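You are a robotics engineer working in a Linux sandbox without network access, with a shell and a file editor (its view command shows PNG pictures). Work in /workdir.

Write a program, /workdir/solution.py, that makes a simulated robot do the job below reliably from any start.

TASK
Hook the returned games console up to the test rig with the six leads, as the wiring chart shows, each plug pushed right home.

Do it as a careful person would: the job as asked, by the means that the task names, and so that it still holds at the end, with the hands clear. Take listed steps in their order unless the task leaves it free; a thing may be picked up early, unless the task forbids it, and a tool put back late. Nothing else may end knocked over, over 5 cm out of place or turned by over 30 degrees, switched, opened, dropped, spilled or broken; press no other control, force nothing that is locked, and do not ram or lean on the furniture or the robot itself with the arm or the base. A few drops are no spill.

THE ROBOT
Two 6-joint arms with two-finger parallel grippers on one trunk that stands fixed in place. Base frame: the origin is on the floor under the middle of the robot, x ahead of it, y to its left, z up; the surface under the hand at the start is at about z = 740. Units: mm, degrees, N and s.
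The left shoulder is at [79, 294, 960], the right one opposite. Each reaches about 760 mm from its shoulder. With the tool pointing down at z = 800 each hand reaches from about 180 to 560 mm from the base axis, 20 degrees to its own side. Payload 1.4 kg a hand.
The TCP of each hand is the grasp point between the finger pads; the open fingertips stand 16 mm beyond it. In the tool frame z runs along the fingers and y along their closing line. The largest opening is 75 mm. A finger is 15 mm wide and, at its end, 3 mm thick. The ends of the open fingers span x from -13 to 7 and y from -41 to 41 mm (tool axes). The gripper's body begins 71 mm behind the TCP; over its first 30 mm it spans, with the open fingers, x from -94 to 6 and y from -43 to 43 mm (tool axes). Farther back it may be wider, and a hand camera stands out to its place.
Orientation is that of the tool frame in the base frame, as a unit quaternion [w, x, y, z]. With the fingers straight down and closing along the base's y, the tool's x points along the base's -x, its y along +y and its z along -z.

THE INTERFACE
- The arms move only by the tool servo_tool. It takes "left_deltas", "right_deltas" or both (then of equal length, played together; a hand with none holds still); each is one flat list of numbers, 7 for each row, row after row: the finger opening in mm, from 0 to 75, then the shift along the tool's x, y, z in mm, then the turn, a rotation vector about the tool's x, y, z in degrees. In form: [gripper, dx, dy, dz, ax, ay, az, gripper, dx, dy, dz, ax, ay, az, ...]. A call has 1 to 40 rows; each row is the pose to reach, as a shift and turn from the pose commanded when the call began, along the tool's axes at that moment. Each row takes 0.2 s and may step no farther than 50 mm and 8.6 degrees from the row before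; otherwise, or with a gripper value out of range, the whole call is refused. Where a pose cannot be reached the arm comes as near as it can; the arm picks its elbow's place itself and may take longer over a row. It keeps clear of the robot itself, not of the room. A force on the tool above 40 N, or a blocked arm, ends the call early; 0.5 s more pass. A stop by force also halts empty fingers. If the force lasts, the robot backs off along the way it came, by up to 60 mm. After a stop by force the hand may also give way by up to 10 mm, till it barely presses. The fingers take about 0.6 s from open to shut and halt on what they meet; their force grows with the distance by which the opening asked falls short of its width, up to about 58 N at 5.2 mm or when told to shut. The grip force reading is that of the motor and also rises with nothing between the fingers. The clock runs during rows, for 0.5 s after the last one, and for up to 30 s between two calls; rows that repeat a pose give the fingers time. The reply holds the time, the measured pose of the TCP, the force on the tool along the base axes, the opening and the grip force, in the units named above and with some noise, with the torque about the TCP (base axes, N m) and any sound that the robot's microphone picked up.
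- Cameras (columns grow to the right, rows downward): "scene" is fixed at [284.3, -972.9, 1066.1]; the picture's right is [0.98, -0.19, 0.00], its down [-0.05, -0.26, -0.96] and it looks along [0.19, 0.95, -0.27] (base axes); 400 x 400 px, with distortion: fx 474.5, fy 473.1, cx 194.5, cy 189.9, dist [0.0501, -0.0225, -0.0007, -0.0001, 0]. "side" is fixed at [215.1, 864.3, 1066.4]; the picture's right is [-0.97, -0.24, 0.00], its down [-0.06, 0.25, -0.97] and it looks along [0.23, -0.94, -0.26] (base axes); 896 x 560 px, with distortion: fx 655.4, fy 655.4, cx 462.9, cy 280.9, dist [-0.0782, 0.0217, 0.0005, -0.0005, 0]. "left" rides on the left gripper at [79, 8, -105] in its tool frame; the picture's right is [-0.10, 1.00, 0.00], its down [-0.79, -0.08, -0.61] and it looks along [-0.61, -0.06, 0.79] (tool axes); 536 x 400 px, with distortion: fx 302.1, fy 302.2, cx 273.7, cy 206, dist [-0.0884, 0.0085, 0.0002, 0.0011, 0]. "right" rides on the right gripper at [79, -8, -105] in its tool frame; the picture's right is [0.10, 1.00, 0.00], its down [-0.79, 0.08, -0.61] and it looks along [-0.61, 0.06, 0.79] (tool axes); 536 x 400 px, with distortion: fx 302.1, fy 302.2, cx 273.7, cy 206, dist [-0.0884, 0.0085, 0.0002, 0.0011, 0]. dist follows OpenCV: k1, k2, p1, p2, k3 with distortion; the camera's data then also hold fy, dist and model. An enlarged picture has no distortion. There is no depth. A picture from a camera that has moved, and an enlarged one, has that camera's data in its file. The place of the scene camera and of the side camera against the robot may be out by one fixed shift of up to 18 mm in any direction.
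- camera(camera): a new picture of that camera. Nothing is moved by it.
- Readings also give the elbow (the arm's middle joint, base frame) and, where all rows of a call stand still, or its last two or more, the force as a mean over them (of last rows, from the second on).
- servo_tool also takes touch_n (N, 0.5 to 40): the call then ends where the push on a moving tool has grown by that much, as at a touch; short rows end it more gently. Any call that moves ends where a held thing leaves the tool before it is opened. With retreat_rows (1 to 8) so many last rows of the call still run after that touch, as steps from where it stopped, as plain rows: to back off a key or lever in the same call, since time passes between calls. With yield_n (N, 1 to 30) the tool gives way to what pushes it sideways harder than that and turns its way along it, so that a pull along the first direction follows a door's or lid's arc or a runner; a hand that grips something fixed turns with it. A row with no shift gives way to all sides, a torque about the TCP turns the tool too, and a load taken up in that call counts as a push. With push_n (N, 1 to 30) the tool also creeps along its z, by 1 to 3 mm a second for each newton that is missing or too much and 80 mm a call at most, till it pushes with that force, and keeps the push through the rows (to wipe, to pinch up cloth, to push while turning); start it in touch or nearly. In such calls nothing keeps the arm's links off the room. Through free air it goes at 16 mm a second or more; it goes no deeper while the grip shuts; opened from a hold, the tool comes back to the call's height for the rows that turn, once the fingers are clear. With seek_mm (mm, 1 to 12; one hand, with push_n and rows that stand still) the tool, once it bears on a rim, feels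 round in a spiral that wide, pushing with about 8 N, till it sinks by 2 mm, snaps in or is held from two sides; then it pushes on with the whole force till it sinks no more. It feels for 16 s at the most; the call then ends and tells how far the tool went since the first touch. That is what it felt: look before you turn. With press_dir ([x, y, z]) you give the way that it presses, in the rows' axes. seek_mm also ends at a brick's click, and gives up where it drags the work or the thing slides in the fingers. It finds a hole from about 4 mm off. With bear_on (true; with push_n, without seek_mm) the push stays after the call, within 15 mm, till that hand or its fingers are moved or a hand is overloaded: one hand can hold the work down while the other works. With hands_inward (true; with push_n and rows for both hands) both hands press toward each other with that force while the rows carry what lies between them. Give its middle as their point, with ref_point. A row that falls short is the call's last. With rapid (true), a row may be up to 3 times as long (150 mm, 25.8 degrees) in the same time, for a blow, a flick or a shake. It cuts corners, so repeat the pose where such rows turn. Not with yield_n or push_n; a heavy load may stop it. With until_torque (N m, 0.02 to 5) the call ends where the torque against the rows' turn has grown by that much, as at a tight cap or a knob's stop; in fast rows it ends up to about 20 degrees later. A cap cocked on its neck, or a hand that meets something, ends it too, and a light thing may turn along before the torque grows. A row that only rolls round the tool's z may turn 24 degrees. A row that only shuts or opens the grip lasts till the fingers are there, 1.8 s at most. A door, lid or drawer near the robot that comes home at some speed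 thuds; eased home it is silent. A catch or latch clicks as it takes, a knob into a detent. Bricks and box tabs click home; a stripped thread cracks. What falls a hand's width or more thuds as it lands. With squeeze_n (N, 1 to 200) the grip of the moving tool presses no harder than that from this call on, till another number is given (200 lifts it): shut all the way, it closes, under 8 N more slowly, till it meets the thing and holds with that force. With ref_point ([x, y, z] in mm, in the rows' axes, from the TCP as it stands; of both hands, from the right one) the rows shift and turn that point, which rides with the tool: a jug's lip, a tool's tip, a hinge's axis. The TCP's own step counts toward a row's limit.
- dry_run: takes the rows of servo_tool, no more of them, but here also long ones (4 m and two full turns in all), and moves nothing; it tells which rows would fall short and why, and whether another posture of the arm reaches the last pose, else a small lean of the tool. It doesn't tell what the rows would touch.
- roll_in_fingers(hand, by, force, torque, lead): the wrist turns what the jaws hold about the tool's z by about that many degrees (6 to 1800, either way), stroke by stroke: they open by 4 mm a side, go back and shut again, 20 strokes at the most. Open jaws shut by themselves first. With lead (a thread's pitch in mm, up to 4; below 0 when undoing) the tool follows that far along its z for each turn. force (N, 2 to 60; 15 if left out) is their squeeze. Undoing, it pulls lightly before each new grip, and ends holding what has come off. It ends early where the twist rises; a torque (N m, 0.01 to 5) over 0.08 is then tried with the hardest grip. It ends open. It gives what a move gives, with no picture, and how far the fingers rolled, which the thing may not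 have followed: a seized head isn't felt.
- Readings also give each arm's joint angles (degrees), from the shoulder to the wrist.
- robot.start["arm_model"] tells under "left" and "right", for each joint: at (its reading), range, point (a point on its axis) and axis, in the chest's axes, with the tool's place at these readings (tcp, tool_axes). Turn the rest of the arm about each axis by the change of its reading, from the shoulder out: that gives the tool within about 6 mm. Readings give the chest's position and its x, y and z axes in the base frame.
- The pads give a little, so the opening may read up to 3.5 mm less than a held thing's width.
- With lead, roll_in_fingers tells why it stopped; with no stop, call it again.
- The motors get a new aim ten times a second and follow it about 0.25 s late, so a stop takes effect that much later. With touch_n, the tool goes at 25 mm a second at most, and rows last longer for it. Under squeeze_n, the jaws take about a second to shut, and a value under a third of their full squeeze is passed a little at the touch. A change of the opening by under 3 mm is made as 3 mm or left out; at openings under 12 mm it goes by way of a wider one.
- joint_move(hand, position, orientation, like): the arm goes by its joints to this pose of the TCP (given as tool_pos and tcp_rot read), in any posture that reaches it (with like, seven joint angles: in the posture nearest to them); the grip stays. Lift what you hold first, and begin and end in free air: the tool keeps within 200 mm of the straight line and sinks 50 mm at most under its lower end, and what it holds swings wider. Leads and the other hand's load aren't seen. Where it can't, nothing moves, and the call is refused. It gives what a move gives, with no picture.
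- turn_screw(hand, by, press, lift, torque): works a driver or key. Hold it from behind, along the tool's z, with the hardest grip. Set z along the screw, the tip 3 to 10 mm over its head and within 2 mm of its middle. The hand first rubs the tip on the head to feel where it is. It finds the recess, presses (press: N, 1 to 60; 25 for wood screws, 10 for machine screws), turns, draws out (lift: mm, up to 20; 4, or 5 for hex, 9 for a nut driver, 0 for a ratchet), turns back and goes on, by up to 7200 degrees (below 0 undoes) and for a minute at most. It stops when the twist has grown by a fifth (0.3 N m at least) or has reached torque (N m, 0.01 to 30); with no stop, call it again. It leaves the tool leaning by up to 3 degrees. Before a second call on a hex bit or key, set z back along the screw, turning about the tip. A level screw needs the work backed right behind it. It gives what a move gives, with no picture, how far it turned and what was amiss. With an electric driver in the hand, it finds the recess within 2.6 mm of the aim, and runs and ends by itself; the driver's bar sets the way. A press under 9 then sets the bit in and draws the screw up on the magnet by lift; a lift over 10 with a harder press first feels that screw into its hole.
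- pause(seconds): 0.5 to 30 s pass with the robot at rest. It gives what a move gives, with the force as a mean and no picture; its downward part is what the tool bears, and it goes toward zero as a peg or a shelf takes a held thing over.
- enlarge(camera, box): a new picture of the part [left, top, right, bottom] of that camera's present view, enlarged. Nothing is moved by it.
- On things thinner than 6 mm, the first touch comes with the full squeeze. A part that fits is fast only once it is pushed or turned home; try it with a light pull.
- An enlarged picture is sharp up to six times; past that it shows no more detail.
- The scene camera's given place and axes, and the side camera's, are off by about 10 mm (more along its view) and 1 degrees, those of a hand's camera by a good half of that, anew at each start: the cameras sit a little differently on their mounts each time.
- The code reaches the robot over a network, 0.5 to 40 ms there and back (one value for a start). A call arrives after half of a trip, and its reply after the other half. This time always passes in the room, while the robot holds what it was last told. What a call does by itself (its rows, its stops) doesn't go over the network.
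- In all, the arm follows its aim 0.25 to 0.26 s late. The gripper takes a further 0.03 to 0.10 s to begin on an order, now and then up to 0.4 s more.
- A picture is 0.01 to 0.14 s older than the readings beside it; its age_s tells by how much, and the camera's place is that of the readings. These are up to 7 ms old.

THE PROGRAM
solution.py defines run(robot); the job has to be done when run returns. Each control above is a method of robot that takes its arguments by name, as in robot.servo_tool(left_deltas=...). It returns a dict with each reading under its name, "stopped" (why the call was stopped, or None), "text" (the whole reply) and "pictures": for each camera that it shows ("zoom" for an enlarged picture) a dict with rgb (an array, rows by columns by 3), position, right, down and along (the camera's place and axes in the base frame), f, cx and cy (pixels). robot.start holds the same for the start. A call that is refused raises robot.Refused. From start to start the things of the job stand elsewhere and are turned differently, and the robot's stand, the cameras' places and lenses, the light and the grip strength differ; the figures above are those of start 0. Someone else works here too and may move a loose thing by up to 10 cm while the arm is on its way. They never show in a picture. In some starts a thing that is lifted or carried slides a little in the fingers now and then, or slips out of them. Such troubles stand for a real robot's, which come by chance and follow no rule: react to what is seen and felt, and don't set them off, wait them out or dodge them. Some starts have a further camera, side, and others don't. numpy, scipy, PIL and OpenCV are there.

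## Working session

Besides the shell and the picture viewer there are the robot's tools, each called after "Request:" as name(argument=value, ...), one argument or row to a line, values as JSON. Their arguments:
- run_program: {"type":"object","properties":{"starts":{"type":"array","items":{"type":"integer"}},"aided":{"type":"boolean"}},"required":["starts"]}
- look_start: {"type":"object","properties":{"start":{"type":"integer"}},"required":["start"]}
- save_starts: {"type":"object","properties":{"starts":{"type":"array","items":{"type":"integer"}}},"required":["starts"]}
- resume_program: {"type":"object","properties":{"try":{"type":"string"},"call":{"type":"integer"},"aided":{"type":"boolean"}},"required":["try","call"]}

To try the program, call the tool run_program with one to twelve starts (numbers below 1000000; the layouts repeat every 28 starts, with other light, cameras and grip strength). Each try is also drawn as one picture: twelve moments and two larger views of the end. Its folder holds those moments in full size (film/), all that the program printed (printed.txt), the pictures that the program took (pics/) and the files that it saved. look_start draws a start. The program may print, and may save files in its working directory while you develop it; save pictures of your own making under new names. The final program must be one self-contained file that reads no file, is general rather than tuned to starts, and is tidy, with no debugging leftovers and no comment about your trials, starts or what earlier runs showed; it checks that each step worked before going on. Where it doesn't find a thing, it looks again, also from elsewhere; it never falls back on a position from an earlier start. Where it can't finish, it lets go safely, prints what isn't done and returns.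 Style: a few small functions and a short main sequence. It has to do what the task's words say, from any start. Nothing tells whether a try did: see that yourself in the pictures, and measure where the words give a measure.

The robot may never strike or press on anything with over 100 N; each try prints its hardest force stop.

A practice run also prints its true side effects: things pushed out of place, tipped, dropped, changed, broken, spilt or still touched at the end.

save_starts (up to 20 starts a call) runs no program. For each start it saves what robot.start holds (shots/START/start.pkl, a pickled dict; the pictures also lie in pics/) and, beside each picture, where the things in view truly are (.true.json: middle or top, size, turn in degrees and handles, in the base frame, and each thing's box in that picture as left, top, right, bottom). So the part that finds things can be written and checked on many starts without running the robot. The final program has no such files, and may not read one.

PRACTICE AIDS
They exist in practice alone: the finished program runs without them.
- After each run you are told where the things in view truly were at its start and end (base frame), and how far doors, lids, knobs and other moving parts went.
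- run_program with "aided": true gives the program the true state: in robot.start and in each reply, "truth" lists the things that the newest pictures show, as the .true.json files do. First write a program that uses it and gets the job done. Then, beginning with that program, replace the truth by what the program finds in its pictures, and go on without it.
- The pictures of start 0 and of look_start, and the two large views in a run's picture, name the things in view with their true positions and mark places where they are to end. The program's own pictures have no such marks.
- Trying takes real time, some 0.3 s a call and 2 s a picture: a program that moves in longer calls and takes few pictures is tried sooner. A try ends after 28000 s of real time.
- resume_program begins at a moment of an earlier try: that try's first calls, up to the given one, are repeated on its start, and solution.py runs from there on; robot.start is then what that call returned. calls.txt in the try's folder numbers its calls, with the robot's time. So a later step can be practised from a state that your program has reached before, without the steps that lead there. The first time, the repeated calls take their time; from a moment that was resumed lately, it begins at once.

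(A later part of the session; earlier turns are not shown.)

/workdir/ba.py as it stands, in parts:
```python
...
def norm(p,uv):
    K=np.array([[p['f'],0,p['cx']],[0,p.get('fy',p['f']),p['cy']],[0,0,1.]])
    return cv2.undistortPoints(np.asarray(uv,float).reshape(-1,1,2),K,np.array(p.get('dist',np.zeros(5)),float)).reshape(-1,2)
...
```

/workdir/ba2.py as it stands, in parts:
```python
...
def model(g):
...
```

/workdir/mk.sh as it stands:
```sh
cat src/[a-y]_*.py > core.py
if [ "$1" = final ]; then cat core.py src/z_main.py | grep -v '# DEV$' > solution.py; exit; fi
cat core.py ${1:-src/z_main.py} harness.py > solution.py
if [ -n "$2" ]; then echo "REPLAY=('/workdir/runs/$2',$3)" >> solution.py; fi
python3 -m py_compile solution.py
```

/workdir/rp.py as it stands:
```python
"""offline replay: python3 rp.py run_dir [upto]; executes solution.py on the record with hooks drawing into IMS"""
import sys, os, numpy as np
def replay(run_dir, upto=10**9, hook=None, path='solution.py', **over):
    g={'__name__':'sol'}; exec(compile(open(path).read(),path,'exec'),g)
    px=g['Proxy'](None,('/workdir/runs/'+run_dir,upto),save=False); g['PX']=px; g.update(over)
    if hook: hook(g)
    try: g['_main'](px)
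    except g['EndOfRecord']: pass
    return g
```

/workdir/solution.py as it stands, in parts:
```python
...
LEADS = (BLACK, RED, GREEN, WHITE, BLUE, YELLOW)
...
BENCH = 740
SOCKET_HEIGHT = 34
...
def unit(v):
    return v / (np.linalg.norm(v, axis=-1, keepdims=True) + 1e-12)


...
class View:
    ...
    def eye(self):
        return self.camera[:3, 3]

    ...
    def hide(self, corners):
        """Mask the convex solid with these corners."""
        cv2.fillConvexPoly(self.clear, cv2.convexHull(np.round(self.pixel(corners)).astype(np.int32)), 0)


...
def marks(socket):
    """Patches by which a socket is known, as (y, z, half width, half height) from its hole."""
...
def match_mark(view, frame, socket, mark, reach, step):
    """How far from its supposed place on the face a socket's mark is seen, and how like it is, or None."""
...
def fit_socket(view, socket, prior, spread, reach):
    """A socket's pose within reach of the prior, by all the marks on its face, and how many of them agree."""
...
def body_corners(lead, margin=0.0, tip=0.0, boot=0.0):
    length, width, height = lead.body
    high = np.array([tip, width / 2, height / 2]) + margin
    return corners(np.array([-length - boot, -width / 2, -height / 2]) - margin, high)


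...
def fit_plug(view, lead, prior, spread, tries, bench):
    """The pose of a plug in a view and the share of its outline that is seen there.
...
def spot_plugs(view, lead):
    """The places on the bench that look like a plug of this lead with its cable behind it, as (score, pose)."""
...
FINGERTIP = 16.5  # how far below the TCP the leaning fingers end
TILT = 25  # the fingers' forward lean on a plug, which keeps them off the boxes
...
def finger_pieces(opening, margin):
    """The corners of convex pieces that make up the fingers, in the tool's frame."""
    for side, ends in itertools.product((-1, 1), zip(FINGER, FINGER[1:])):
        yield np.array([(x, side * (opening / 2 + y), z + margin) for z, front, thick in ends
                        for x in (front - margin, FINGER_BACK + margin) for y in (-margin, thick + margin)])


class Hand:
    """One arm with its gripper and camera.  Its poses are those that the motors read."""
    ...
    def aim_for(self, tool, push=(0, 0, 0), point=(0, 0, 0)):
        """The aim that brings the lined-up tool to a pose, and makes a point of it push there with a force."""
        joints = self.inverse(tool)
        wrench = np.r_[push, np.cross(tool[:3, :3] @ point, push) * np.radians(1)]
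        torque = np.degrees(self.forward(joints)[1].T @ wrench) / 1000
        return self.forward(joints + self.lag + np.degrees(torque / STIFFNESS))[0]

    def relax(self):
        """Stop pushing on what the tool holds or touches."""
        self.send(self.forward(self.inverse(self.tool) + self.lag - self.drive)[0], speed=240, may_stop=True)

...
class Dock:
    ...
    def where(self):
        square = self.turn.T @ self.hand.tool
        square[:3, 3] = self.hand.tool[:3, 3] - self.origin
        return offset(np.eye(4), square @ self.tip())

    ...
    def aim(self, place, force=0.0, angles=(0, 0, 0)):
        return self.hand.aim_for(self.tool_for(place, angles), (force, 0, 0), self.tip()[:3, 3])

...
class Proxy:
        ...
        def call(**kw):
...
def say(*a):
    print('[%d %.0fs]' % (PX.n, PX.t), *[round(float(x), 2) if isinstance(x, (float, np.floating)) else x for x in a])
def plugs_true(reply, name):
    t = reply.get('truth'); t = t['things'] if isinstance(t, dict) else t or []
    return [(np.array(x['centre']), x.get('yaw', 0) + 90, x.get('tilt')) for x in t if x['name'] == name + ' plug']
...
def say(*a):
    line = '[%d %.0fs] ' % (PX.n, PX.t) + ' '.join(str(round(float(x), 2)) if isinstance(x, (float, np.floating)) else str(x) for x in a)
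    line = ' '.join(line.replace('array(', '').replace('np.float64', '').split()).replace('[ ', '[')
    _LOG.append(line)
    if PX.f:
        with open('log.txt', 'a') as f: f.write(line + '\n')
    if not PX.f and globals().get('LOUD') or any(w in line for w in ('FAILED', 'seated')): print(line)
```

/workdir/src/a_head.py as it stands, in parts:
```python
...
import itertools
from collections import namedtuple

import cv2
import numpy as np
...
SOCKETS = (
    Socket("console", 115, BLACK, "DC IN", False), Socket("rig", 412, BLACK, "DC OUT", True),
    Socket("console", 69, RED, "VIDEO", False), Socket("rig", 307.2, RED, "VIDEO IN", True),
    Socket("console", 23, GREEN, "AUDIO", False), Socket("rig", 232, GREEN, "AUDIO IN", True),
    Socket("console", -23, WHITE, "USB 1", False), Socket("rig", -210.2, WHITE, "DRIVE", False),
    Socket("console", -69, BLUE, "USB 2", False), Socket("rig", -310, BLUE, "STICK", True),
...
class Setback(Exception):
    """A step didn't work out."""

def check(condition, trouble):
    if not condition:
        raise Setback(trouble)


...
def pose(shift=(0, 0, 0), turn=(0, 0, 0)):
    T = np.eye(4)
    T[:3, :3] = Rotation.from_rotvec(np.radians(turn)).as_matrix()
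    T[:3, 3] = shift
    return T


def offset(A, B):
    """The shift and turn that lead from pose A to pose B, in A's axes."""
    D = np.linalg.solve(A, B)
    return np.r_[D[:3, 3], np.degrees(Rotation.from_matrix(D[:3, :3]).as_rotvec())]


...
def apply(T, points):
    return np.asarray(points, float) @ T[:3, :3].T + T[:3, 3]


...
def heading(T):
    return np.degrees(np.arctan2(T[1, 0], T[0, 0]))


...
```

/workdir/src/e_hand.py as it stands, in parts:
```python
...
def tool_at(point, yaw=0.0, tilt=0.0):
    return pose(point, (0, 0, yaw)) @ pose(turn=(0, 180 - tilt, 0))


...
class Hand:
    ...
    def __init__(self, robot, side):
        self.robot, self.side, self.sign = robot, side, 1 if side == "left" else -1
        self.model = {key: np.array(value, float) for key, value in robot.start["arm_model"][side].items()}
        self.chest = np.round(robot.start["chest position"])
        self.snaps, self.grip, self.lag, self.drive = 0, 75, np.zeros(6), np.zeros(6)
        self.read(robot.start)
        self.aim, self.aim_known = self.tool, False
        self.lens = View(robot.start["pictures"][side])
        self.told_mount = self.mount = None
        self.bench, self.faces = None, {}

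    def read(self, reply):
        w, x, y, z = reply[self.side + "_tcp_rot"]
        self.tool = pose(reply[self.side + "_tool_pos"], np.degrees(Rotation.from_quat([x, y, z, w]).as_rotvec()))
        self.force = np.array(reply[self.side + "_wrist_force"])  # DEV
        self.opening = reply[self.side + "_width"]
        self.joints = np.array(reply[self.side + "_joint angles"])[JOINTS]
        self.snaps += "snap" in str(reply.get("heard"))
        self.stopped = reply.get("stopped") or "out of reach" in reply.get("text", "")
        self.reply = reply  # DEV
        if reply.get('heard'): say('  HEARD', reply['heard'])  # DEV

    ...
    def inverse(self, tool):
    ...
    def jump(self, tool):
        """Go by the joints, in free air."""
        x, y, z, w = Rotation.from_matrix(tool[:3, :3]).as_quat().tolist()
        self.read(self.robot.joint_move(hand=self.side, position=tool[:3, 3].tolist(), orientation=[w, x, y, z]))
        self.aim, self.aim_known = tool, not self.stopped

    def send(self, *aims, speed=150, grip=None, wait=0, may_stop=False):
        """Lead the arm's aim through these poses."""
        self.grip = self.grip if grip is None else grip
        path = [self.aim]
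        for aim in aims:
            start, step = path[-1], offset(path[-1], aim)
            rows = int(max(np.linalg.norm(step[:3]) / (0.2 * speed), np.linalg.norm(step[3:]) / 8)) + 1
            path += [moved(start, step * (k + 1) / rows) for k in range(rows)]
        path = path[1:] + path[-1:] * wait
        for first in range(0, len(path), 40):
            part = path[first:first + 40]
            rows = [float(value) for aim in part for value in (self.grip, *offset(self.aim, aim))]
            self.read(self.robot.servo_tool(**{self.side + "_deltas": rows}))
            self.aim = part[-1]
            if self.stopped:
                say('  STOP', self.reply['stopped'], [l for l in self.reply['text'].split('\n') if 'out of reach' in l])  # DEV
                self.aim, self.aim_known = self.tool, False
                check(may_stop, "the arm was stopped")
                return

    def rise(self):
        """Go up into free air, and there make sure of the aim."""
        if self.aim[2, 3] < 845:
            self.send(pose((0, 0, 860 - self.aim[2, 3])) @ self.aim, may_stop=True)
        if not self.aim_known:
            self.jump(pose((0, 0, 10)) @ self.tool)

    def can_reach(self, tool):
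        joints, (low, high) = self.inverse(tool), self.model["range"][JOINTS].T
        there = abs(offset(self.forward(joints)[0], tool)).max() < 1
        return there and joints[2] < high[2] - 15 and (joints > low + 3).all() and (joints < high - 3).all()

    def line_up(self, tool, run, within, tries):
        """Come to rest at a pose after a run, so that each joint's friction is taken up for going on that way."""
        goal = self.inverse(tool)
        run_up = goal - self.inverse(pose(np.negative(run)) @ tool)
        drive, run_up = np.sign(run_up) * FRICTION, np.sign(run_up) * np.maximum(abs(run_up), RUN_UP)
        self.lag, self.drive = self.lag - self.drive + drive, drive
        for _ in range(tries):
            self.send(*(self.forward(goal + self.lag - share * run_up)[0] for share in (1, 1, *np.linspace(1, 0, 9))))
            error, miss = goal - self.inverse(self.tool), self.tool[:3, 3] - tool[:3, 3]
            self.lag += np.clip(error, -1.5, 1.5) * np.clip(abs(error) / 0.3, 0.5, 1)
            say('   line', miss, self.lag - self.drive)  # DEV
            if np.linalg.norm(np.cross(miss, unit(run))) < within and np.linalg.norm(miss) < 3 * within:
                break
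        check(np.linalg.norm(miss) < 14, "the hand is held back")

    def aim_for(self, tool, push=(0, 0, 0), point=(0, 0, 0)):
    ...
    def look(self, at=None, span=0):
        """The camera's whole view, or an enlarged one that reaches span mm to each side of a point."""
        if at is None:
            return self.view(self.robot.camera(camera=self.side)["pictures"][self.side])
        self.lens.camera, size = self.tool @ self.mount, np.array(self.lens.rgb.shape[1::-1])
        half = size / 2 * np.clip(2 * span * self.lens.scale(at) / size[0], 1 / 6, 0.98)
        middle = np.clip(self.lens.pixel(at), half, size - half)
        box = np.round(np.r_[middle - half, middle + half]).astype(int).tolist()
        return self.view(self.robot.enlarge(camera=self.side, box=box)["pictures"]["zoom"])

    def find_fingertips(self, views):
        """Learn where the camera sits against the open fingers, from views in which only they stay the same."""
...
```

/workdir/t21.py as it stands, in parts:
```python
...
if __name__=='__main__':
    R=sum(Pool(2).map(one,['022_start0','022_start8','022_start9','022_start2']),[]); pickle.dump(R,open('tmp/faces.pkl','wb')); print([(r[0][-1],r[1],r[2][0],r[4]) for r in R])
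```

```bash
cd /workdir; cp -r src src_old3; python3 - <<'E'
import re
p='src/e_hand.py'; s=open(p).read()
s=s.replace('''        self.snaps, self.grip, self.lag, self.drive = 0, 75, np.zeros(6), np.zeros(6)
''','''        self.snaps, self.grip, self.lag, self.drive = 0, 75, np.zeros(6), np.zeros(6)
''')
s=s.replace('''    def read(self, reply):
''','''    def call(self, control, **arguments):
        try:
            return getattr(self.robot, control)(**arguments)
        except self.robot.Refused as refusal:
            raise Setback(str(refusal)) from refusal

    def read(self, reply):
''')
s=s.replace('''self.read(self.robot.joint_move(hand=self.side, position=tool[:3, 3].tolist(), orientation=[w, x, y, z]))''',
'''self.read(self.call("joint_move", hand=self.side, position=tool[:3, 3].tolist(), orientation=[w, x, y, z]))''')
s=s.replace('''np.linalg.norm(step[3:]) / 8)) + 1''','''np.linalg.norm(step[3:]) / max(8, speed / 30))) + 1''')
s=s.replace('''self.read(self.robot.servo_tool(**{self.side + "_deltas": rows}))''','''self.read(self.call("servo_tool", **{self.side + "_deltas": rows}, rapid=speed > 250))''')
s=s.replace('''        if self.aim[2, 3] < 845:
            self.send(pose((0, 0, 860 - self.aim[2, 3])) @ self.aim, may_stop=True)
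        if not self.aim_known:
            self.jump(pose((0, 0, 10)) @ self.tool)
''','''        if self.aim[2, 3] < 830:
            self.send(pose((0, 0, 850 - self.aim[2, 3])) @ self.aim, may_stop=True)
        if not self.aim_known:
            with suppress(Setback):
                self.jump(pose((0, 0, np.clip(870 - self.tool[2, 3], -10, 15))) @ self.tool)
''')
s=s.replace('''self.robot.camera(camera=self.side)''','''self.call("camera", camera=self.side)''').replace('''self.robot.enlarge(camera=self.side, box=box)''','''self.call("enlarge", camera=self.side, box=box)''')
s=s.replace('''        goal = self.inverse(tool)
        run_up =''','''        goal, lag = self.inverse(tool), self.lag - self.drive
        run_up =''')
s=s.replace('''        self.lag, self.drive = self.lag - self.drive + drive, drive
''','''        self.lag, self.drive = lag + drive, drive
''')
s=s.replace('''        check(np.linalg.norm(miss) < 14, "the hand is held back")
''','''        if np.linalg.norm(miss) > 14:
            self.lag = lag + drive
            raise Setback("the hand is held back")
''')
open(p,'w').write(s)
p='src/a_head.py'; s=open(p).read()
s=s.replace("from collections import namedtuple\n","from collections import namedtuple\nfrom contextlib import suppress\n")
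s=s.replace('''def check(condition, trouble):
    if not condition:
        raise Setback(trouble)
''','''class Crowded(Setback):
    """A plug can't be gripped where it lies."""


def check(condition, trouble, kind=Setback):
    if not condition:
        raise kind(trouble)
''')
open(p,'w').write(s)
E
cat > src/f_find.py <<'E'


# ---------------------------------------------------------------- finding things

def park(hand):
    hand.rise()
    hand.send(tool_at((330, hand.sign * 480, 900)), speed=240, grip=75, may_stop=True)


def look_from(hand, point, tilt):
    """A view with the open hand at a point, leaning forward by the tilt or as much more as the arm needs."""
    hand.rise()
    for tool in (tool_at(point, 0, tilt + more) for more in range(0, 30, 4)):
        if hand.can_reach(tool):
            hand.send(tool, speed=240, grip=75, may_stop=True)
            break
    return hand.look()


def get_ready(hand):
    """Learn how the camera sits against the fingers."""
    hand.jump(tool_at((380, hand.sign * 350, 880), 0, -5))
    hand.find_fingertips([look_from(hand, (380, hand.sign * y, 880), -5) for y in (330, 200, 70)])


def squared(view, seen):
    """Where the hand would have to go to reach the origin of a frame that is seen turned, though it stands square."""
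    return view.tool[:3, 3] + (seen[:3, 3] - view.tool[:3, 3]) @ seen[:3, :3]


def search_socket(view, socket, guess):
    """The best fit of a socket near the guess or beside it, and the number of marks that agree with it."""
    best = guess, 0
    for y, x in ((0, 0), *itertools.product((-35, 35, -70, 70, -105, 105, -140, 140), (0,)), (0, -45), (0, 45)):
        fit = fit_socket(view, socket, guess @ pose((x, y, 0)), (20, 40, 12, 4, 4, 5), 24)
        best = max(best, fit, key=lambda fit: fit[1])
        if best[1] >= 20:
            break
    return best


def find_face(hand, name, guess):
    """The place of the middle of the rig's or the console's face, as this hand finds it."""
    socket = sorted((socket for socket in SOCKETS if socket.face == name), key=lambda s: -hand.sign * s.y)[1]
    guess = guess + (0, socket.y, 0)
    for x, y in ((-115, -40), (-125, -130), (-125, 60), (-160, -80), (-95, 10)):
        view = look_from(hand, (guess[0] + x, guess[1] + hand.sign * y, 847), 20)
        seen, count = search_socket(view, socket, pose(guess))
        say(name, 'face', offset(np.eye(4), seen), count)  # DEV
        if count >= 15:
            return squared(view, seen) - (0, socket.y, 0)
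    raise Setback(f"the {name}'s sockets aren't to be seen")


def room_before_boxes(hand, points):
    """How far each of these points lies in front of the boxes."""
    console, rig = hand.faces["console"], hand.faces["rig"]
    limit = np.where(abs(points[..., 1] - rig[1]) < 475, rig[0], 999)
    return np.where(abs(points[..., 1] - console[1]) < 160, console[0], limit) - points[..., 0]


def survey(hand, shift=0):
    """Views of the bench on this hand's side."""
    spots = ((310, 80, -10), (310, 265, -10), (310, 450, -10), (420, 450, 4), (420, 265, 4), (420, 80, 4))
    return [look_from(hand, (x + shift, hand.sign * y - 40 + 2 * shift, 915), tilt) for x, y, tilt in spots]


def may_be_loose(hand, lead, plug, ports):
    """Whether a plug that is seen there would be neither on a box nor in one of the ports."""
    middle = apply(plug, (-lead.body[0] / 2, 0, 0))
    plugged = abs(heading(plug)) < 35 and any(np.linalg.norm((middle - port)[:2]) < 55 for port in ports)
    return room_before_boxes(hand, middle) > -12 and not plugged


def loose_plugs(hand, views, lead, ports=()):
    """The likely places of the lead's loose plugs, the likeliest first."""
    found = []
    for score, plug in sorted((spot for view in views for spot in spot_plugs(view, lead)), key=lambda s: -s[0]):
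        same = [spot for spot in found if np.linalg.norm(spot[1][:3, 3] - plug[:3, 3]) < 50]
        if same:
            same[0][0] += 0.3 * score * (same[0][1][:3, 0] @ plug[:3, 0] > 0.8)
        elif may_be_loose(hand, lead, plug, ports):
            found.append([score, plug])
    found.sort(key=lambda spot: -spot[0])
    say(lead.name, [(round(float(s), 2), *np.r_[p[:2, 3], heading(p)].astype(int).tolist()) for s, p in found[:4]])  # DEV
    return [plug for _, plug in found]
E
cat > t25.py <<'E'
from rp import *
g=replay('022_start0',upto=0,path='runs/022_start0/solution.py')
px=g['PX']; tool_at,pose=g['tool_at'],g['pose']
for side in ('left','right'):
    h=g['Hand'](px,side); print(side,h.model['range'].astype(int).tolist())
    s=h.sign
    h.joints=h.inverse(tool_at((380,s*250,860),0,10))
    for x,y in ((260,50),(260,250),(260,450),(380,-40),(380,50),(380,250),(380,450),(500,-40),(500,50),(500,250),(500,450)):
        y=s*y-40
        print((x,y),''.join('#' if all(h.can_reach(tool_at((x,y,z),a,25)) for z in (757,850)) else '.' for a in range(-180,180,10)))
E
python3 t25.py
```

```text
left [[-148, 173], [-88, 118], [0, 0], [2, 175], [-88, 88], [2, 178], [-118, 118]]
(260, 10) ..######################............
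(260, 210) ......#######......########.........
(260, 410) ...........#####################....
(380, -80) ....###################.............
(380, 10) ...######################...........
(380, 210) ......######################........
(380, 410) ..........#####################.....
(500, -80) ..............##....................
(500, 10) .......################.............
(500, 210) ......######################........
(500, 410) .........######################.....
right [[-148, 173], [-88, 118], [0, 0], [2, 175], [-88, 88], [2, 178], [-118, 118]]
(260, -90) ............######################..
(260, -290) ........######..........#####.......
(260, -490) ...######################...........
(380, 0) ............######################..
(380, -90) ...........######################...
(380, -290) ........#####################.......
(380, -490) .....#####################..........
(500, 0) ..............###############.......
(500, -90) ...........####################.....
(500, -290) ........######################......
(500, -490) ......#####################.........
```

```bash
cd /workdir; cat > src/g_pick.py <<'E'


# ---------------------------------------------------------------- picking up

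def steps(xs=(0,), ys=(0,), zs=(0,), pitches=(0,), yaws=(0,)):
    return np.array(list(itertools.product(xs, ys, zs, (0,), pitches, yaws)), float)


def level(plug):
    return pose(plug[:3, 3], (0, 0, heading(plug)))


def hold_on(lead, back=-4, opening=0, lean=0, yaw=0, tilt=TILT):
    """The tool's pose in a plug's frame, with the fingertips as low as its underside, so far back from its rear."""
    rise = FINGERTIP + opening / 4 * abs(np.sin(np.radians(lean)))
    under = pose((-lead.body[0] - back, 0, -lead.body[2] / 2), (0, 0, yaw))
    return under @ pose(turn=(lean, 0, 0)) @ tool_at((0, 0, rise), 0, tilt)


def plan_hold(hand, lead, plug, back, opening, leans, yaws):
    """The most upright hold on a lying plug within the arm's reach, and the room that it leaves to the boxes."""
    fingers = np.vstack([np.linspace(piece[:4], piece[4:], 8).reshape(-1, 3) for piece in finger_pieces(opening, 0)])
    options = []
    for lean, yaw, tilt in itertools.product(leans, yaws, (TILT, TILT + 10)):
        hold = hold_on(lead, back, opening, lean, yaw, tilt)
        points = apply(level(plug) @ hold, fingers)
        room = room_before_boxes(hand, points[points[:, 2] < plug[2, 3] + 55]).min()
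        options.append((abs(lean) + min(abs(yaw), 20) + tilt + 3 * max(0, 4 - room), hold, room))
        hold_info[id(hold)] = lean, yaw, tilt  # DEV
    for _, hold, room in sorted(options, key=lambda option: option[0]):
        if all(hand.can_reach(pose((0, 0, z)) @ level(plug) @ hold) for z in (0, 90)):
            say('  hold', hold_info[id(hold)], room)  # DEV
            return hold, room
    return None, -np.inf
hold_info = {}  # DEV


def plan_grip(hand, lead, plug):
    return plan_hold(hand, lead, plug, -4, lead.body[1] + 16, (0, -6, 6, -12, 12), (0, -12, 12))


def plan_pinch(hand, lead, plug, back=12):
    return plan_hold(hand, lead, plug, back, 18, (0, -9, 9, -18, 18), (0, -15, 15, 180))


def see_lying(hand, lead, plug, span, reach, turn):
    """A closer look at a plug that lies within reach and turn of this pose."""
    view, shifts = hand.look(apply(plug, (-lead.body[0] / 2, 0, 0)), span), np.arange(-reach, reach + 1, 2)
    seen, share = fit_plug(view, lead, plug, (reach, reach, 0.7 * reach, turn, turn, 1.7 * turn),
                           steps(shifts, shifts, yaws=(-4, 0, 4) if turn > 3 else (0,)), hand.bench)
    say('  plug', seen[:3, 3], heading(seen), offset(plug, seen), share)  # DEV
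    check(share > 0.5, "no plug is seen there")
    return seen


def hover(hand, lead, plug):
    """Go over a plug that lies about there and find it again from close by."""
    hold = plan_grip(hand, lead, plug)[0]
    hold = plan_pinch(hand, lead, plug)[0] if hold is None else hold
    check(hold is not None, "the plug is out of reach")
    back = max(0, 45 - room_before_boxes(hand, plug[:3, 3]))
    hand.rise()
    hand.send(pose((-back, 0, 90)) @ plug @ hold @ pose((15, 0, 0)), speed=240, grip=75)
    near = [spot for _, spot in spot_plugs(hand.look(), lead) if np.linalg.norm(spot[:3, 3] - plug[:3, 3]) < 45]
    plug = see_lying(hand, lead, (near + [plug])[0], 60, 6 if near else 12, 3.5)
    hand.grip = lead.body[1] + 30
    hand.line_up(pose((0, 0, 58)) @ level(plug) @ hold, (6, 0, -35), 1.5, 1)
    return see_lying(hand, lead, plug, 50, 8, 2)


def close_on(hand, lead, plug, hold, opening):
    """Lower the fingers to the bench at a hold on the plug and shut them.  Gives the plug's pose in the tool's frame."""
    hand.grip = opening
    hand.line_up(pose((0, 0, 18)) @ level(plug) @ hold, (6, 0, -35), 1.5, 3)
    plug = see_lying(hand, lead, plug, 36, 6, 1.5)
    for depth in (5, 9, 13):
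        goal = pose((0, 0, -depth)) @ level(plug) @ hold
        hand.send(hand.aim_for(goal), speed=30)
        say('  down', offset(level(plug), hand.tool)[:3] - hold[:3, 3])  # DEV
        if hand.tool[2, 3] > goal[2, 3] + 2.5:
            break
    check(hand.tool[2, 3] - goal[2, 3] - depth < 5, "something is under the fingers", Crowded)
    held = np.linalg.solve(hand.tool, plug)
    hand.send(hand.aim, grip=0, wait=3)
    say('  width', hand.opening - lead.body[1])  # DEV
    return held


def grips(hand, lead):
    return -3 < hand.opening - lead.body[1] < 1


def pick_up(hand, lead, plug):
    """Take the plug that lies there by its sides.  Gives its pose in the tool's frame."""
    hold, room = plan_grip(hand, lead, plug)
    check(room > -2, "there is no room for the fingers", Crowded)
    held = close_on(hand, lead, plug, hold, lead.body[1] + 16)
    check(grips(hand, lead), "the plug isn't squarely between the fingers", Crowded)
    hand.send(pose((0, 0, 75)) @ hand.aim, speed=100)
    middle, way = apply(held, (-lead.body[0] / 2, 0, 0)) * (1, 0, 1), unit(held[:3, 0] * (1, 0, 1))
    return pose(middle + way * lead.body[0] / 2, (0, np.degrees(np.arctan2(-way[2], way[0])), 0))


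def pull_clear(hand, lead, plug, back):
    """Draw a plug toward the middle of the bench by its cable, turning it where it points a way the hand can't."""
    plug = hover(hand, lead, plug)
    hold = plan_pinch(hand, lead, plug, back)[0]
    check(hold is not None, "the plug is out of reach")
    turn = np.clip(-heading(plug), -45, 45) if plan_grip(hand, lead, plug)[0] is None else 0
    close_on(hand, lead, plug, hold, 18)
    goal = pose((-32 if plug[0, 3] > 310 else 32, 0, 4)) @ hand.aim
    goal[:3, :3] = pose(turn=(0, 0, turn))[:3, :3] @ goal[:3, :3]
    hand.send(pose((0, 0, 16)) @ hand.aim, pose((0, 0, 12)) @ goal, goal, speed=60)
    let_go(hand, 10)


def see_held(hand, lead, held, spread, tries):
    """The held plug's pose in the tool's frame, near the supposed one."""
    check(grips(hand, lead), "the plug has slipped")
    view = hand.look(apply(hand.tool @ held, (-10, 0, 0)), 30)
    plug, share = fit_plug(view, lead, view.tool @ held, spread, tries, hand.bench)
    say('  held', offset(view.tool @ held, plug), share, 'w', hand.opening - lead.body[1])  # DEV
    return np.linalg.solve(view.tool, plug) if share > 0.4 else held


def let_go(hand, wider=10):
    """Open the fingers a little and draw them up and away."""
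    if hand.grip == 0:
        hand.send(hand.aim, grip=hand.opening + wider, wait=2, may_stop=True)
    if hand.aim[2, 3] < 820:
        hand.send(pose((-6, 0, 30)) @ hand.aim, pose((-20, 0, 850 - hand.aim[2, 3])) @ hand.aim, speed=100, may_stop=True)


def put_back(hand, place):
    """Lay the held plug where the tool took it up."""
    off_boxes = pose((-max(0, 80 - room_before_boxes(hand, hand.tool[:3, 3])), 0, 0)) @ hand.aim
    over = pose((min(0, off_boxes[0, 3] - place[0, 3]), 0, 75)) @ place
    hand.send(off_boxes, pose((0, 0, over[2, 3] - off_boxes[2, 3])) @ off_boxes, over, pose((0, 0, -70)) @ over, speed=120)
E
cat > src/h_dock.py <<'E'


# ---------------------------------------------------------------- plugging in

FAR, NEAR, STEADY = (24, (12, 12, 8, 1.5, 1.5, 3)), (8, (4, 4, 4, 0.7, 0.7, 0.7)), (4, (1.5, 1.5, 1.5, 0.3, 0.3, 0.3))
PRESSED = {"console": (16, (8, 3, 2, 0.4, 0.6, 2)), "rig": (12, (4, 3, 2, 0.4, 0.6, 0.6))}


class Dock:
    """A socket and the hand that serves it.  Places are those of the held plug's tip in the socket's frame.

    The motors read the tool's turn wrongly by some degrees.  The face's seen turn tells by how much, so turns are
    reckoned from it, while shifts go along the base's axes, to which the boxes stand square.
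    """

    def __init__(self, hand, socket):
        self.hand, self.socket, self.lead = hand, socket, socket.lead
        self.turn, self.held, self.home = np.eye(4), None, False

    @property
    def origin(self):
        return self.hand.faces[self.socket.face] + (0, self.socket.y, 0)

    def tip(self):
        return self.held @ pose((self.lead.tip, 0, 0))

    def tool_for(self, place, angles=(0, 0, 0)):
        square = pose(place, angles) @ np.linalg.inv(self.tip())
        tool = self.turn @ square
        tool[:3, 3] = self.origin + square[:3, 3]
        return tool

    def where(self):
        square = self.turn.T @ self.hand.tool
        square[:3, 3] = self.hand.tool[:3, 3] - self.origin
        return (square @ self.tip())[:3, 3]

    def frame(self, view):
        """Where the socket appears in a view."""
        return pose(view.tool[:3, 3]) @ self.turn @ pose(self.origin - view.tool[:3, 3])

    def see(self, reach, spread, least=4, view=None):
        """Look at the face again.  Tells whether enough of its marks were seen."""
        if view is None:
            view = self.hand.look()
            view.hide(apply(view.tool @ self.held, body_corners(self.lead, 0.5)))
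        seen, count = fit_socket(view, self.socket, self.frame(view), spread, reach)
        say('  face', offset(self.frame(view), seen), count)  # DEV
        if count >= least:
            self.turn[:3, :3] = seen[:3, :3]
            self.hand.faces[self.socket.face] = squared(view, seen) - (0, self.socket.y, 0)
        return count >= least

    def line_up(self, place, within, tries):
        self.hand.line_up(self.tool_for(place), (18, 0, 0), within, tries)

    def aim(self, place, force=0.0, angles=(0, 0, 0)):
        return self.hand.aim_for(self.tool_for(place, angles), (force, 0, 0), self.tip()[:3, 3])

    def see_held(self):
        """Find how the plug has turned between the pads."""
        self.held = see_held(self.hand, self.lead, self.held, (0.8, 0.2, 3.5, 4, 4.5, 0.3),
                             steps(zs=range(-6, 7), pitches=(-4, 0, 4)))


def inspect(dock):
    """Find the socket with the open hand.  Gives the depth to which a plug's tip is in it, or None if it's empty."""
    hand, lead = dock.hand, dock.lead
    for x, y in ((-65, 0), (-85, -30), (-85, 30)):
        if dock.see(24, (15, 15, 12, 4, 4, 5), 9, look_from(hand, dock.origin + (x, y, 68), TILT)):
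            break
        hand.faces[dock.socket.face] = find_face(hand, dock.socket.face, hand.faces[dock.socket.face])
    else:
        raise Setback("the socket isn't to be seen")
    view = hand.look(dock.origin - (12, 0, 0), 55)
    dock.see(*STEADY, view=view)
    plug, share = fit_plug(view, lead, dock.frame(view), (8, 0.7, 0.7, 2, 3, 3),
                           steps(np.arange(2 - lead.tip, 2), (-1, 0, 1), (-1, 0, 1)), hand.bench)
    hole = match_mark(view, dock.frame(view), dock.socket, marks(dock.socket)[0], 2, 0.3)  # DEV
    say('  INSPECT', dock.socket.label, dock.home, offset(dock.frame(view), plug), share, 'hole', hole and round(float(hole[2]), 2))  # DEV
    return lead.tip + offset(dock.frame(view), plug)[0] if share > 0.55 else None


def approach(dock):
    """Bring the lifted plug before its socket, turning it only when well off the boxes."""
    hand, ahead = dock.hand, dock.tool_for((-60, 0, 50))
    hand.send(pose((min(0, ahead[0, 3] - hand.aim[0, 3]), 0, 0)) @ hand.aim, ahead)
    dock.line_up((-35, 0, 28), 3, 1)
    dock.held = see_held(hand, dock.lead, dock.held, (5, 0.2, 1.5, 8, 2, 0.3),
                         steps(range(-9, 10), pitches=(-6, -3, 0, 3, 6)))
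    check(dock.see(*FAR, least=6), "the socket isn't to be seen")
    dock.line_up((-16, 0, 16), 2, 2)
    dock.see(*NEAR)


def come_to(dock, place, within):
    """Line the tip up at a place as the camera sees it."""
    for _ in range(4):
        dock.line_up(place, within, 4)
        dock.see(*STEADY)
        say('  at', dock.where(), truth_near(dock))  # DEV
        if np.linalg.norm((dock.where() - place)[1:]) < 1.3 * within:
            break


def feel_face(dock):
    """Touch the face over the socket, to learn how far the tip stands out."""
    come_to(dock, (-10, 0, 6), 1)
    dock.hand.send(dock.aim((2, 0, 6)), dock.aim((3.5, 0, 6), 3), speed=15, wait=1)
    dock.see(*NEAR)
    say('  TOUCH', dock.lead.name, dock.where(), truth_near(dock))  # DEV
    dock.held = dock.held @ pose((-dock.where()[0], 0, 0))
    dock.see_held()


def is_in(dock):
    return dock.where()[0] > 1.6 and np.linalg.norm(dock.where()[1:]) < 3


def enter(dock, y, z):
    """Set the tip to the hole with this offset and press lightly."""
    dock.hand.send(dock.aim((-12, *dock.where()[1:])), speed=120)
    come_to(dock, (-6, y, z), 0.5)
    stroke = [dock.aim((x, y, z)) for x in np.linspace(-6, 0.5, 5)]
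    dock.hand.send(*stroke[1:], *(dock.aim((0.5 + force / 5, y, z), force) for force in range(1, 11)), wait=1)
    dock.see(*PRESSED[dock.socket.face])
    dock.see_held()
    say('  PECK', (y, z), dock.where(), truth_near(dock))  # DEV


def shove(dock, force, rock):
    """Push for a second while rocking the plug about its tip."""
    place = (min(dock.where()[0] + 3, dock.lead.tip), *dock.where()[1:])
    aims = [dock.aim(place, force, share * rock) for share in (0, 1, 1, -1, -1)]
    dock.hand.send(*aims, dock.aim(place, 6), speed=740, may_stop=True)


def push_home(dock):
    """Push ever harder till the plug snaps in, or has come out of the hole."""
    hand, snaps = dock.hand, dock.hand.snaps
    for force in (15, 21, 27, 33, 39):
        for rock in (2 + force / 25) * np.eye(3):
            if hand.snaps == snaps:
                shove(dock, force, rock)
                if hand.stopped:
                    dock.see(*PRESSED[dock.socket.face])
                say('  shove', force, rock.argmax(), dock.where(), hand.snaps > snaps, truth_near(dock))  # DEV
                if not is_in(dock):
                    break
        dock.see(*PRESSED[dock.socket.face])
        say('  PUSH', force, dock.where(), hand.snaps > snaps, truth_near(dock))  # DEV
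        if hand.snaps > snaps or not is_in(dock):
            break
        dock.see_held()


def plug_in(dock):
    """Bring the held plug to its socket and push it home."""
    hand, snaps, pushes = dock.hand, dock.hand.snaps, 0
    approach(dock)
    feel_face(dock)
    for y, z in ((0, 0), (0, 0), (0, -1.2), (0, 1.2), (1.2, 0), (-1.2, 0), (0, -2.4), (0, 2.4)):
        enter(dock, y, z)
        if hand.snaps == snaps and is_in(dock):
            push_home(dock)
            pushes += 1
        dock.home = hand.snaps > snaps
        if dock.home or pushes == 2 or is_in(dock) and dock.where()[0] > 4.5:
            break
    check(dock.home or is_in(dock) and dock.where()[0] > 4.5, "the plug doesn't go in")


def push_again(dock, depth):
    """Grip a plug that stands part way in its socket afresh, and push it home."""
    hand, lead, snaps = dock.hand, dock.lead, dock.hand.snaps
    dock.held = np.linalg.inv(hold_on(lead))
    hand.grip = lead.body[1] + 16
    dock.line_up((depth - 10, 0, 35), 2, 2)
    dock.see(*NEAR)
    come_to(dock, (depth, 0, 0), 0.8)
    hand.send(hand.aim, grip=0, wait=3)
    check(grips(hand, lead), "the plug isn't squarely between the fingers")
    push_home(dock)
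    dock.home = hand.snaps > snaps or dock.where()[0] > lead.tip - 1


def truth_near(dock):  # DEV
    found = plugs_true(dock.hand.robot.last, dock.lead.name)  # DEV
    return [np.r_[c, (y + 180) % 360 - 180, t or 0] for c, y, t in found if np.linalg.norm(c - dock.hand.tool[:3, 3]) < 60]  # DEV
E
cat > src/z_main.py <<'E'


# ---------------------------------------------------------------- the job

def pair_up(docks, plugs):
    """The plugs to try, each with its dock.  Of a lead's two ends, the one that stretches the cable more is first."""
    outward = docks[0].hand.sign
    pairs = [(docks[-1] if plug[1, 0] * outward > 0 else docks[0], plug) for plug in plugs]
    if len(docks) == 2 and len(plugs) > 1:
        ends = sorted(plugs[:2], key=lambda plug: plug[1, 3] * outward)
        spans = [np.linalg.norm(dock.origin - (60, 0, 0) - other[:3, 3]) for dock, other in zip(docks, ends[::-1])]
        pairs[:2] = [(docks[k], ends[k]) for k in np.argsort(spans)[::-1]]
    return pairs


def find_job(docks, ports, attempt):
    """Go over a loose plug for one of these empty docks.  Gives the dock and the plug."""
    hand, lead = docks[0].hand, docks[0].lead
    for dock, plug in pair_up(docks, loose_plugs(hand, survey(hand, (0, 20, -20)[attempt % 3]), lead, ports)[:4]):
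        with suppress(Setback):
            say('==', lead.name, dock.socket.label, plug[:2, 3], heading(plug))  # DEV
            return dock, hover(hand, lead, plug)
    raise Setback("no loose plug is to be seen")


def fill(dock, plug, attempt):
    """Take the plug that lies under the hand to its socket; where that fails, leave it ready for another try."""
    hand, lead = dock.hand, dock.lead
    try:
        dock.held = pick_up(hand, lead, plug)
    except Crowded as trouble:
        say('CROWDED', trouble)  # DEV
        let_go(hand)
        return pull_clear(hand, lead, plug, (12, 22, 32)[attempt % 3])
    place = pose((0, 0, -75)) @ hand.aim
    try:
        plug_in(dock)
    except Setback:
        hand.relax()
        if hand.opening > 3:
            put_back(hand, place)
        raise
    hand.relax()


def tend(docks, attempt):
    """Look at a lead's two sockets and do the next thing that they need.  Tells whether both plugs were home."""
    depths = [inspect(dock) for dock in docks]
    for dock, depth in zip(docks, depths):
        dock.home = dock.home and depth is not None and depth > dock.lead.tip - 3
        if depth is not None and not dock.home:
            say('== again', dock.socket.label, depth)  # DEV
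            push_again(dock, inspect(dock) or depth)
            dock.hand.relax()
            return False
    if empty := [dock for dock in docks if not dock.home]:
        fill(*find_job(empty, [dock.origin for dock in docks if dock.home], attempt), attempt)
    return not empty


def connect(docks, attempts):
    """Work on a lead till both of its plugs are seen home.  Tells whether they already were."""
    hand = docks[0].hand
    for attempt in attempts:
        try:
            if tend(docks, attempt):
                return attempt == attempts[0]
        except Setback as trouble:
            say('FAILED', docks[0].lead.name, trouble)  # DEV
        let_go(hand)
    return False


def look_round(hands):
    """Find the boxes with each hand.  Gives the leads, those first that lie nearest to the boxes."""
    guess, nearness = np.array([535, -60, BENCH + SOCKET_HEIGHT]), {}
    for hand in hands.values():
        get_ready(hand)
        guess = hand.faces["rig"] = find_face(hand, "rig", guess)
        hand.faces["console"] = find_face(hand, "console", guess - (10, 0, 0))
        views = survey(hand)
        for lead in (lead for lead in LEADS if lead.hand == hand.side):
            nearness[lead] = max((plug[0, 3] for plug in loose_plugs(hand, views, lead)[:2]), default=0)
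        park(hand)
    return sorted(LEADS, key=lambda lead: -nearness[lead])


def run(robot):
    hands = {side: Hand(robot, side) for side in ("left", "right")}
    docks = [Dock(hands[socket.lead.hand], socket) for socket in SOCKETS]
    with suppress(Setback):
        leads = look_round(hands)
        for first in range(0, 15, 5):
            untouched = []
            for lead in leads:
                untouched.append(connect([dock for dock in docks if dock.lead is lead], range(first, first + 5)))
                park(hands[lead.hand])
            say('seated', sum(dock.home for dock in docks))  # DEV
            if all(untouched):
                break
    for dock in docks:
        if not dock.home:
            print(f"Not done: the {dock.lead.name} plug isn't home in {dock.socket.label}.")
E
sh mk.sh; python3 -m pyflakes solution.py 2>/dev/null | head
```

```text
(no output)
```

```bash
cd /workdir; python3 - <<'E'
p='src/h_dock.py'; s=open(p).read()
s=s.replace('''    place = (min(dock.where()[0] + 3, dock.lead.tip), *dock.where()[1:])
    aims = [dock.aim(place, force, share * rock) for share in (0, 1, 1, -1, -1)]
    dock.hand.send(*aims, dock.aim(place, 6), speed=740, may_stop=True)
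''','''    place = dock.where() + (3, 0, 0)
    aims = [dock.aim(place, max(5, share * force), swing * rock)
            for share, swing in ((0.55, 1), (1, 1), (1, 0.3), (1, -0.6), (1, -1), (0.55, -0.5), (0, 0))]
    dock.hand.send(*aims, speed=740, may_stop=True)
''')
open(p,'w').write(s)
E
sh mk.sh
```

```text
(no output)
```

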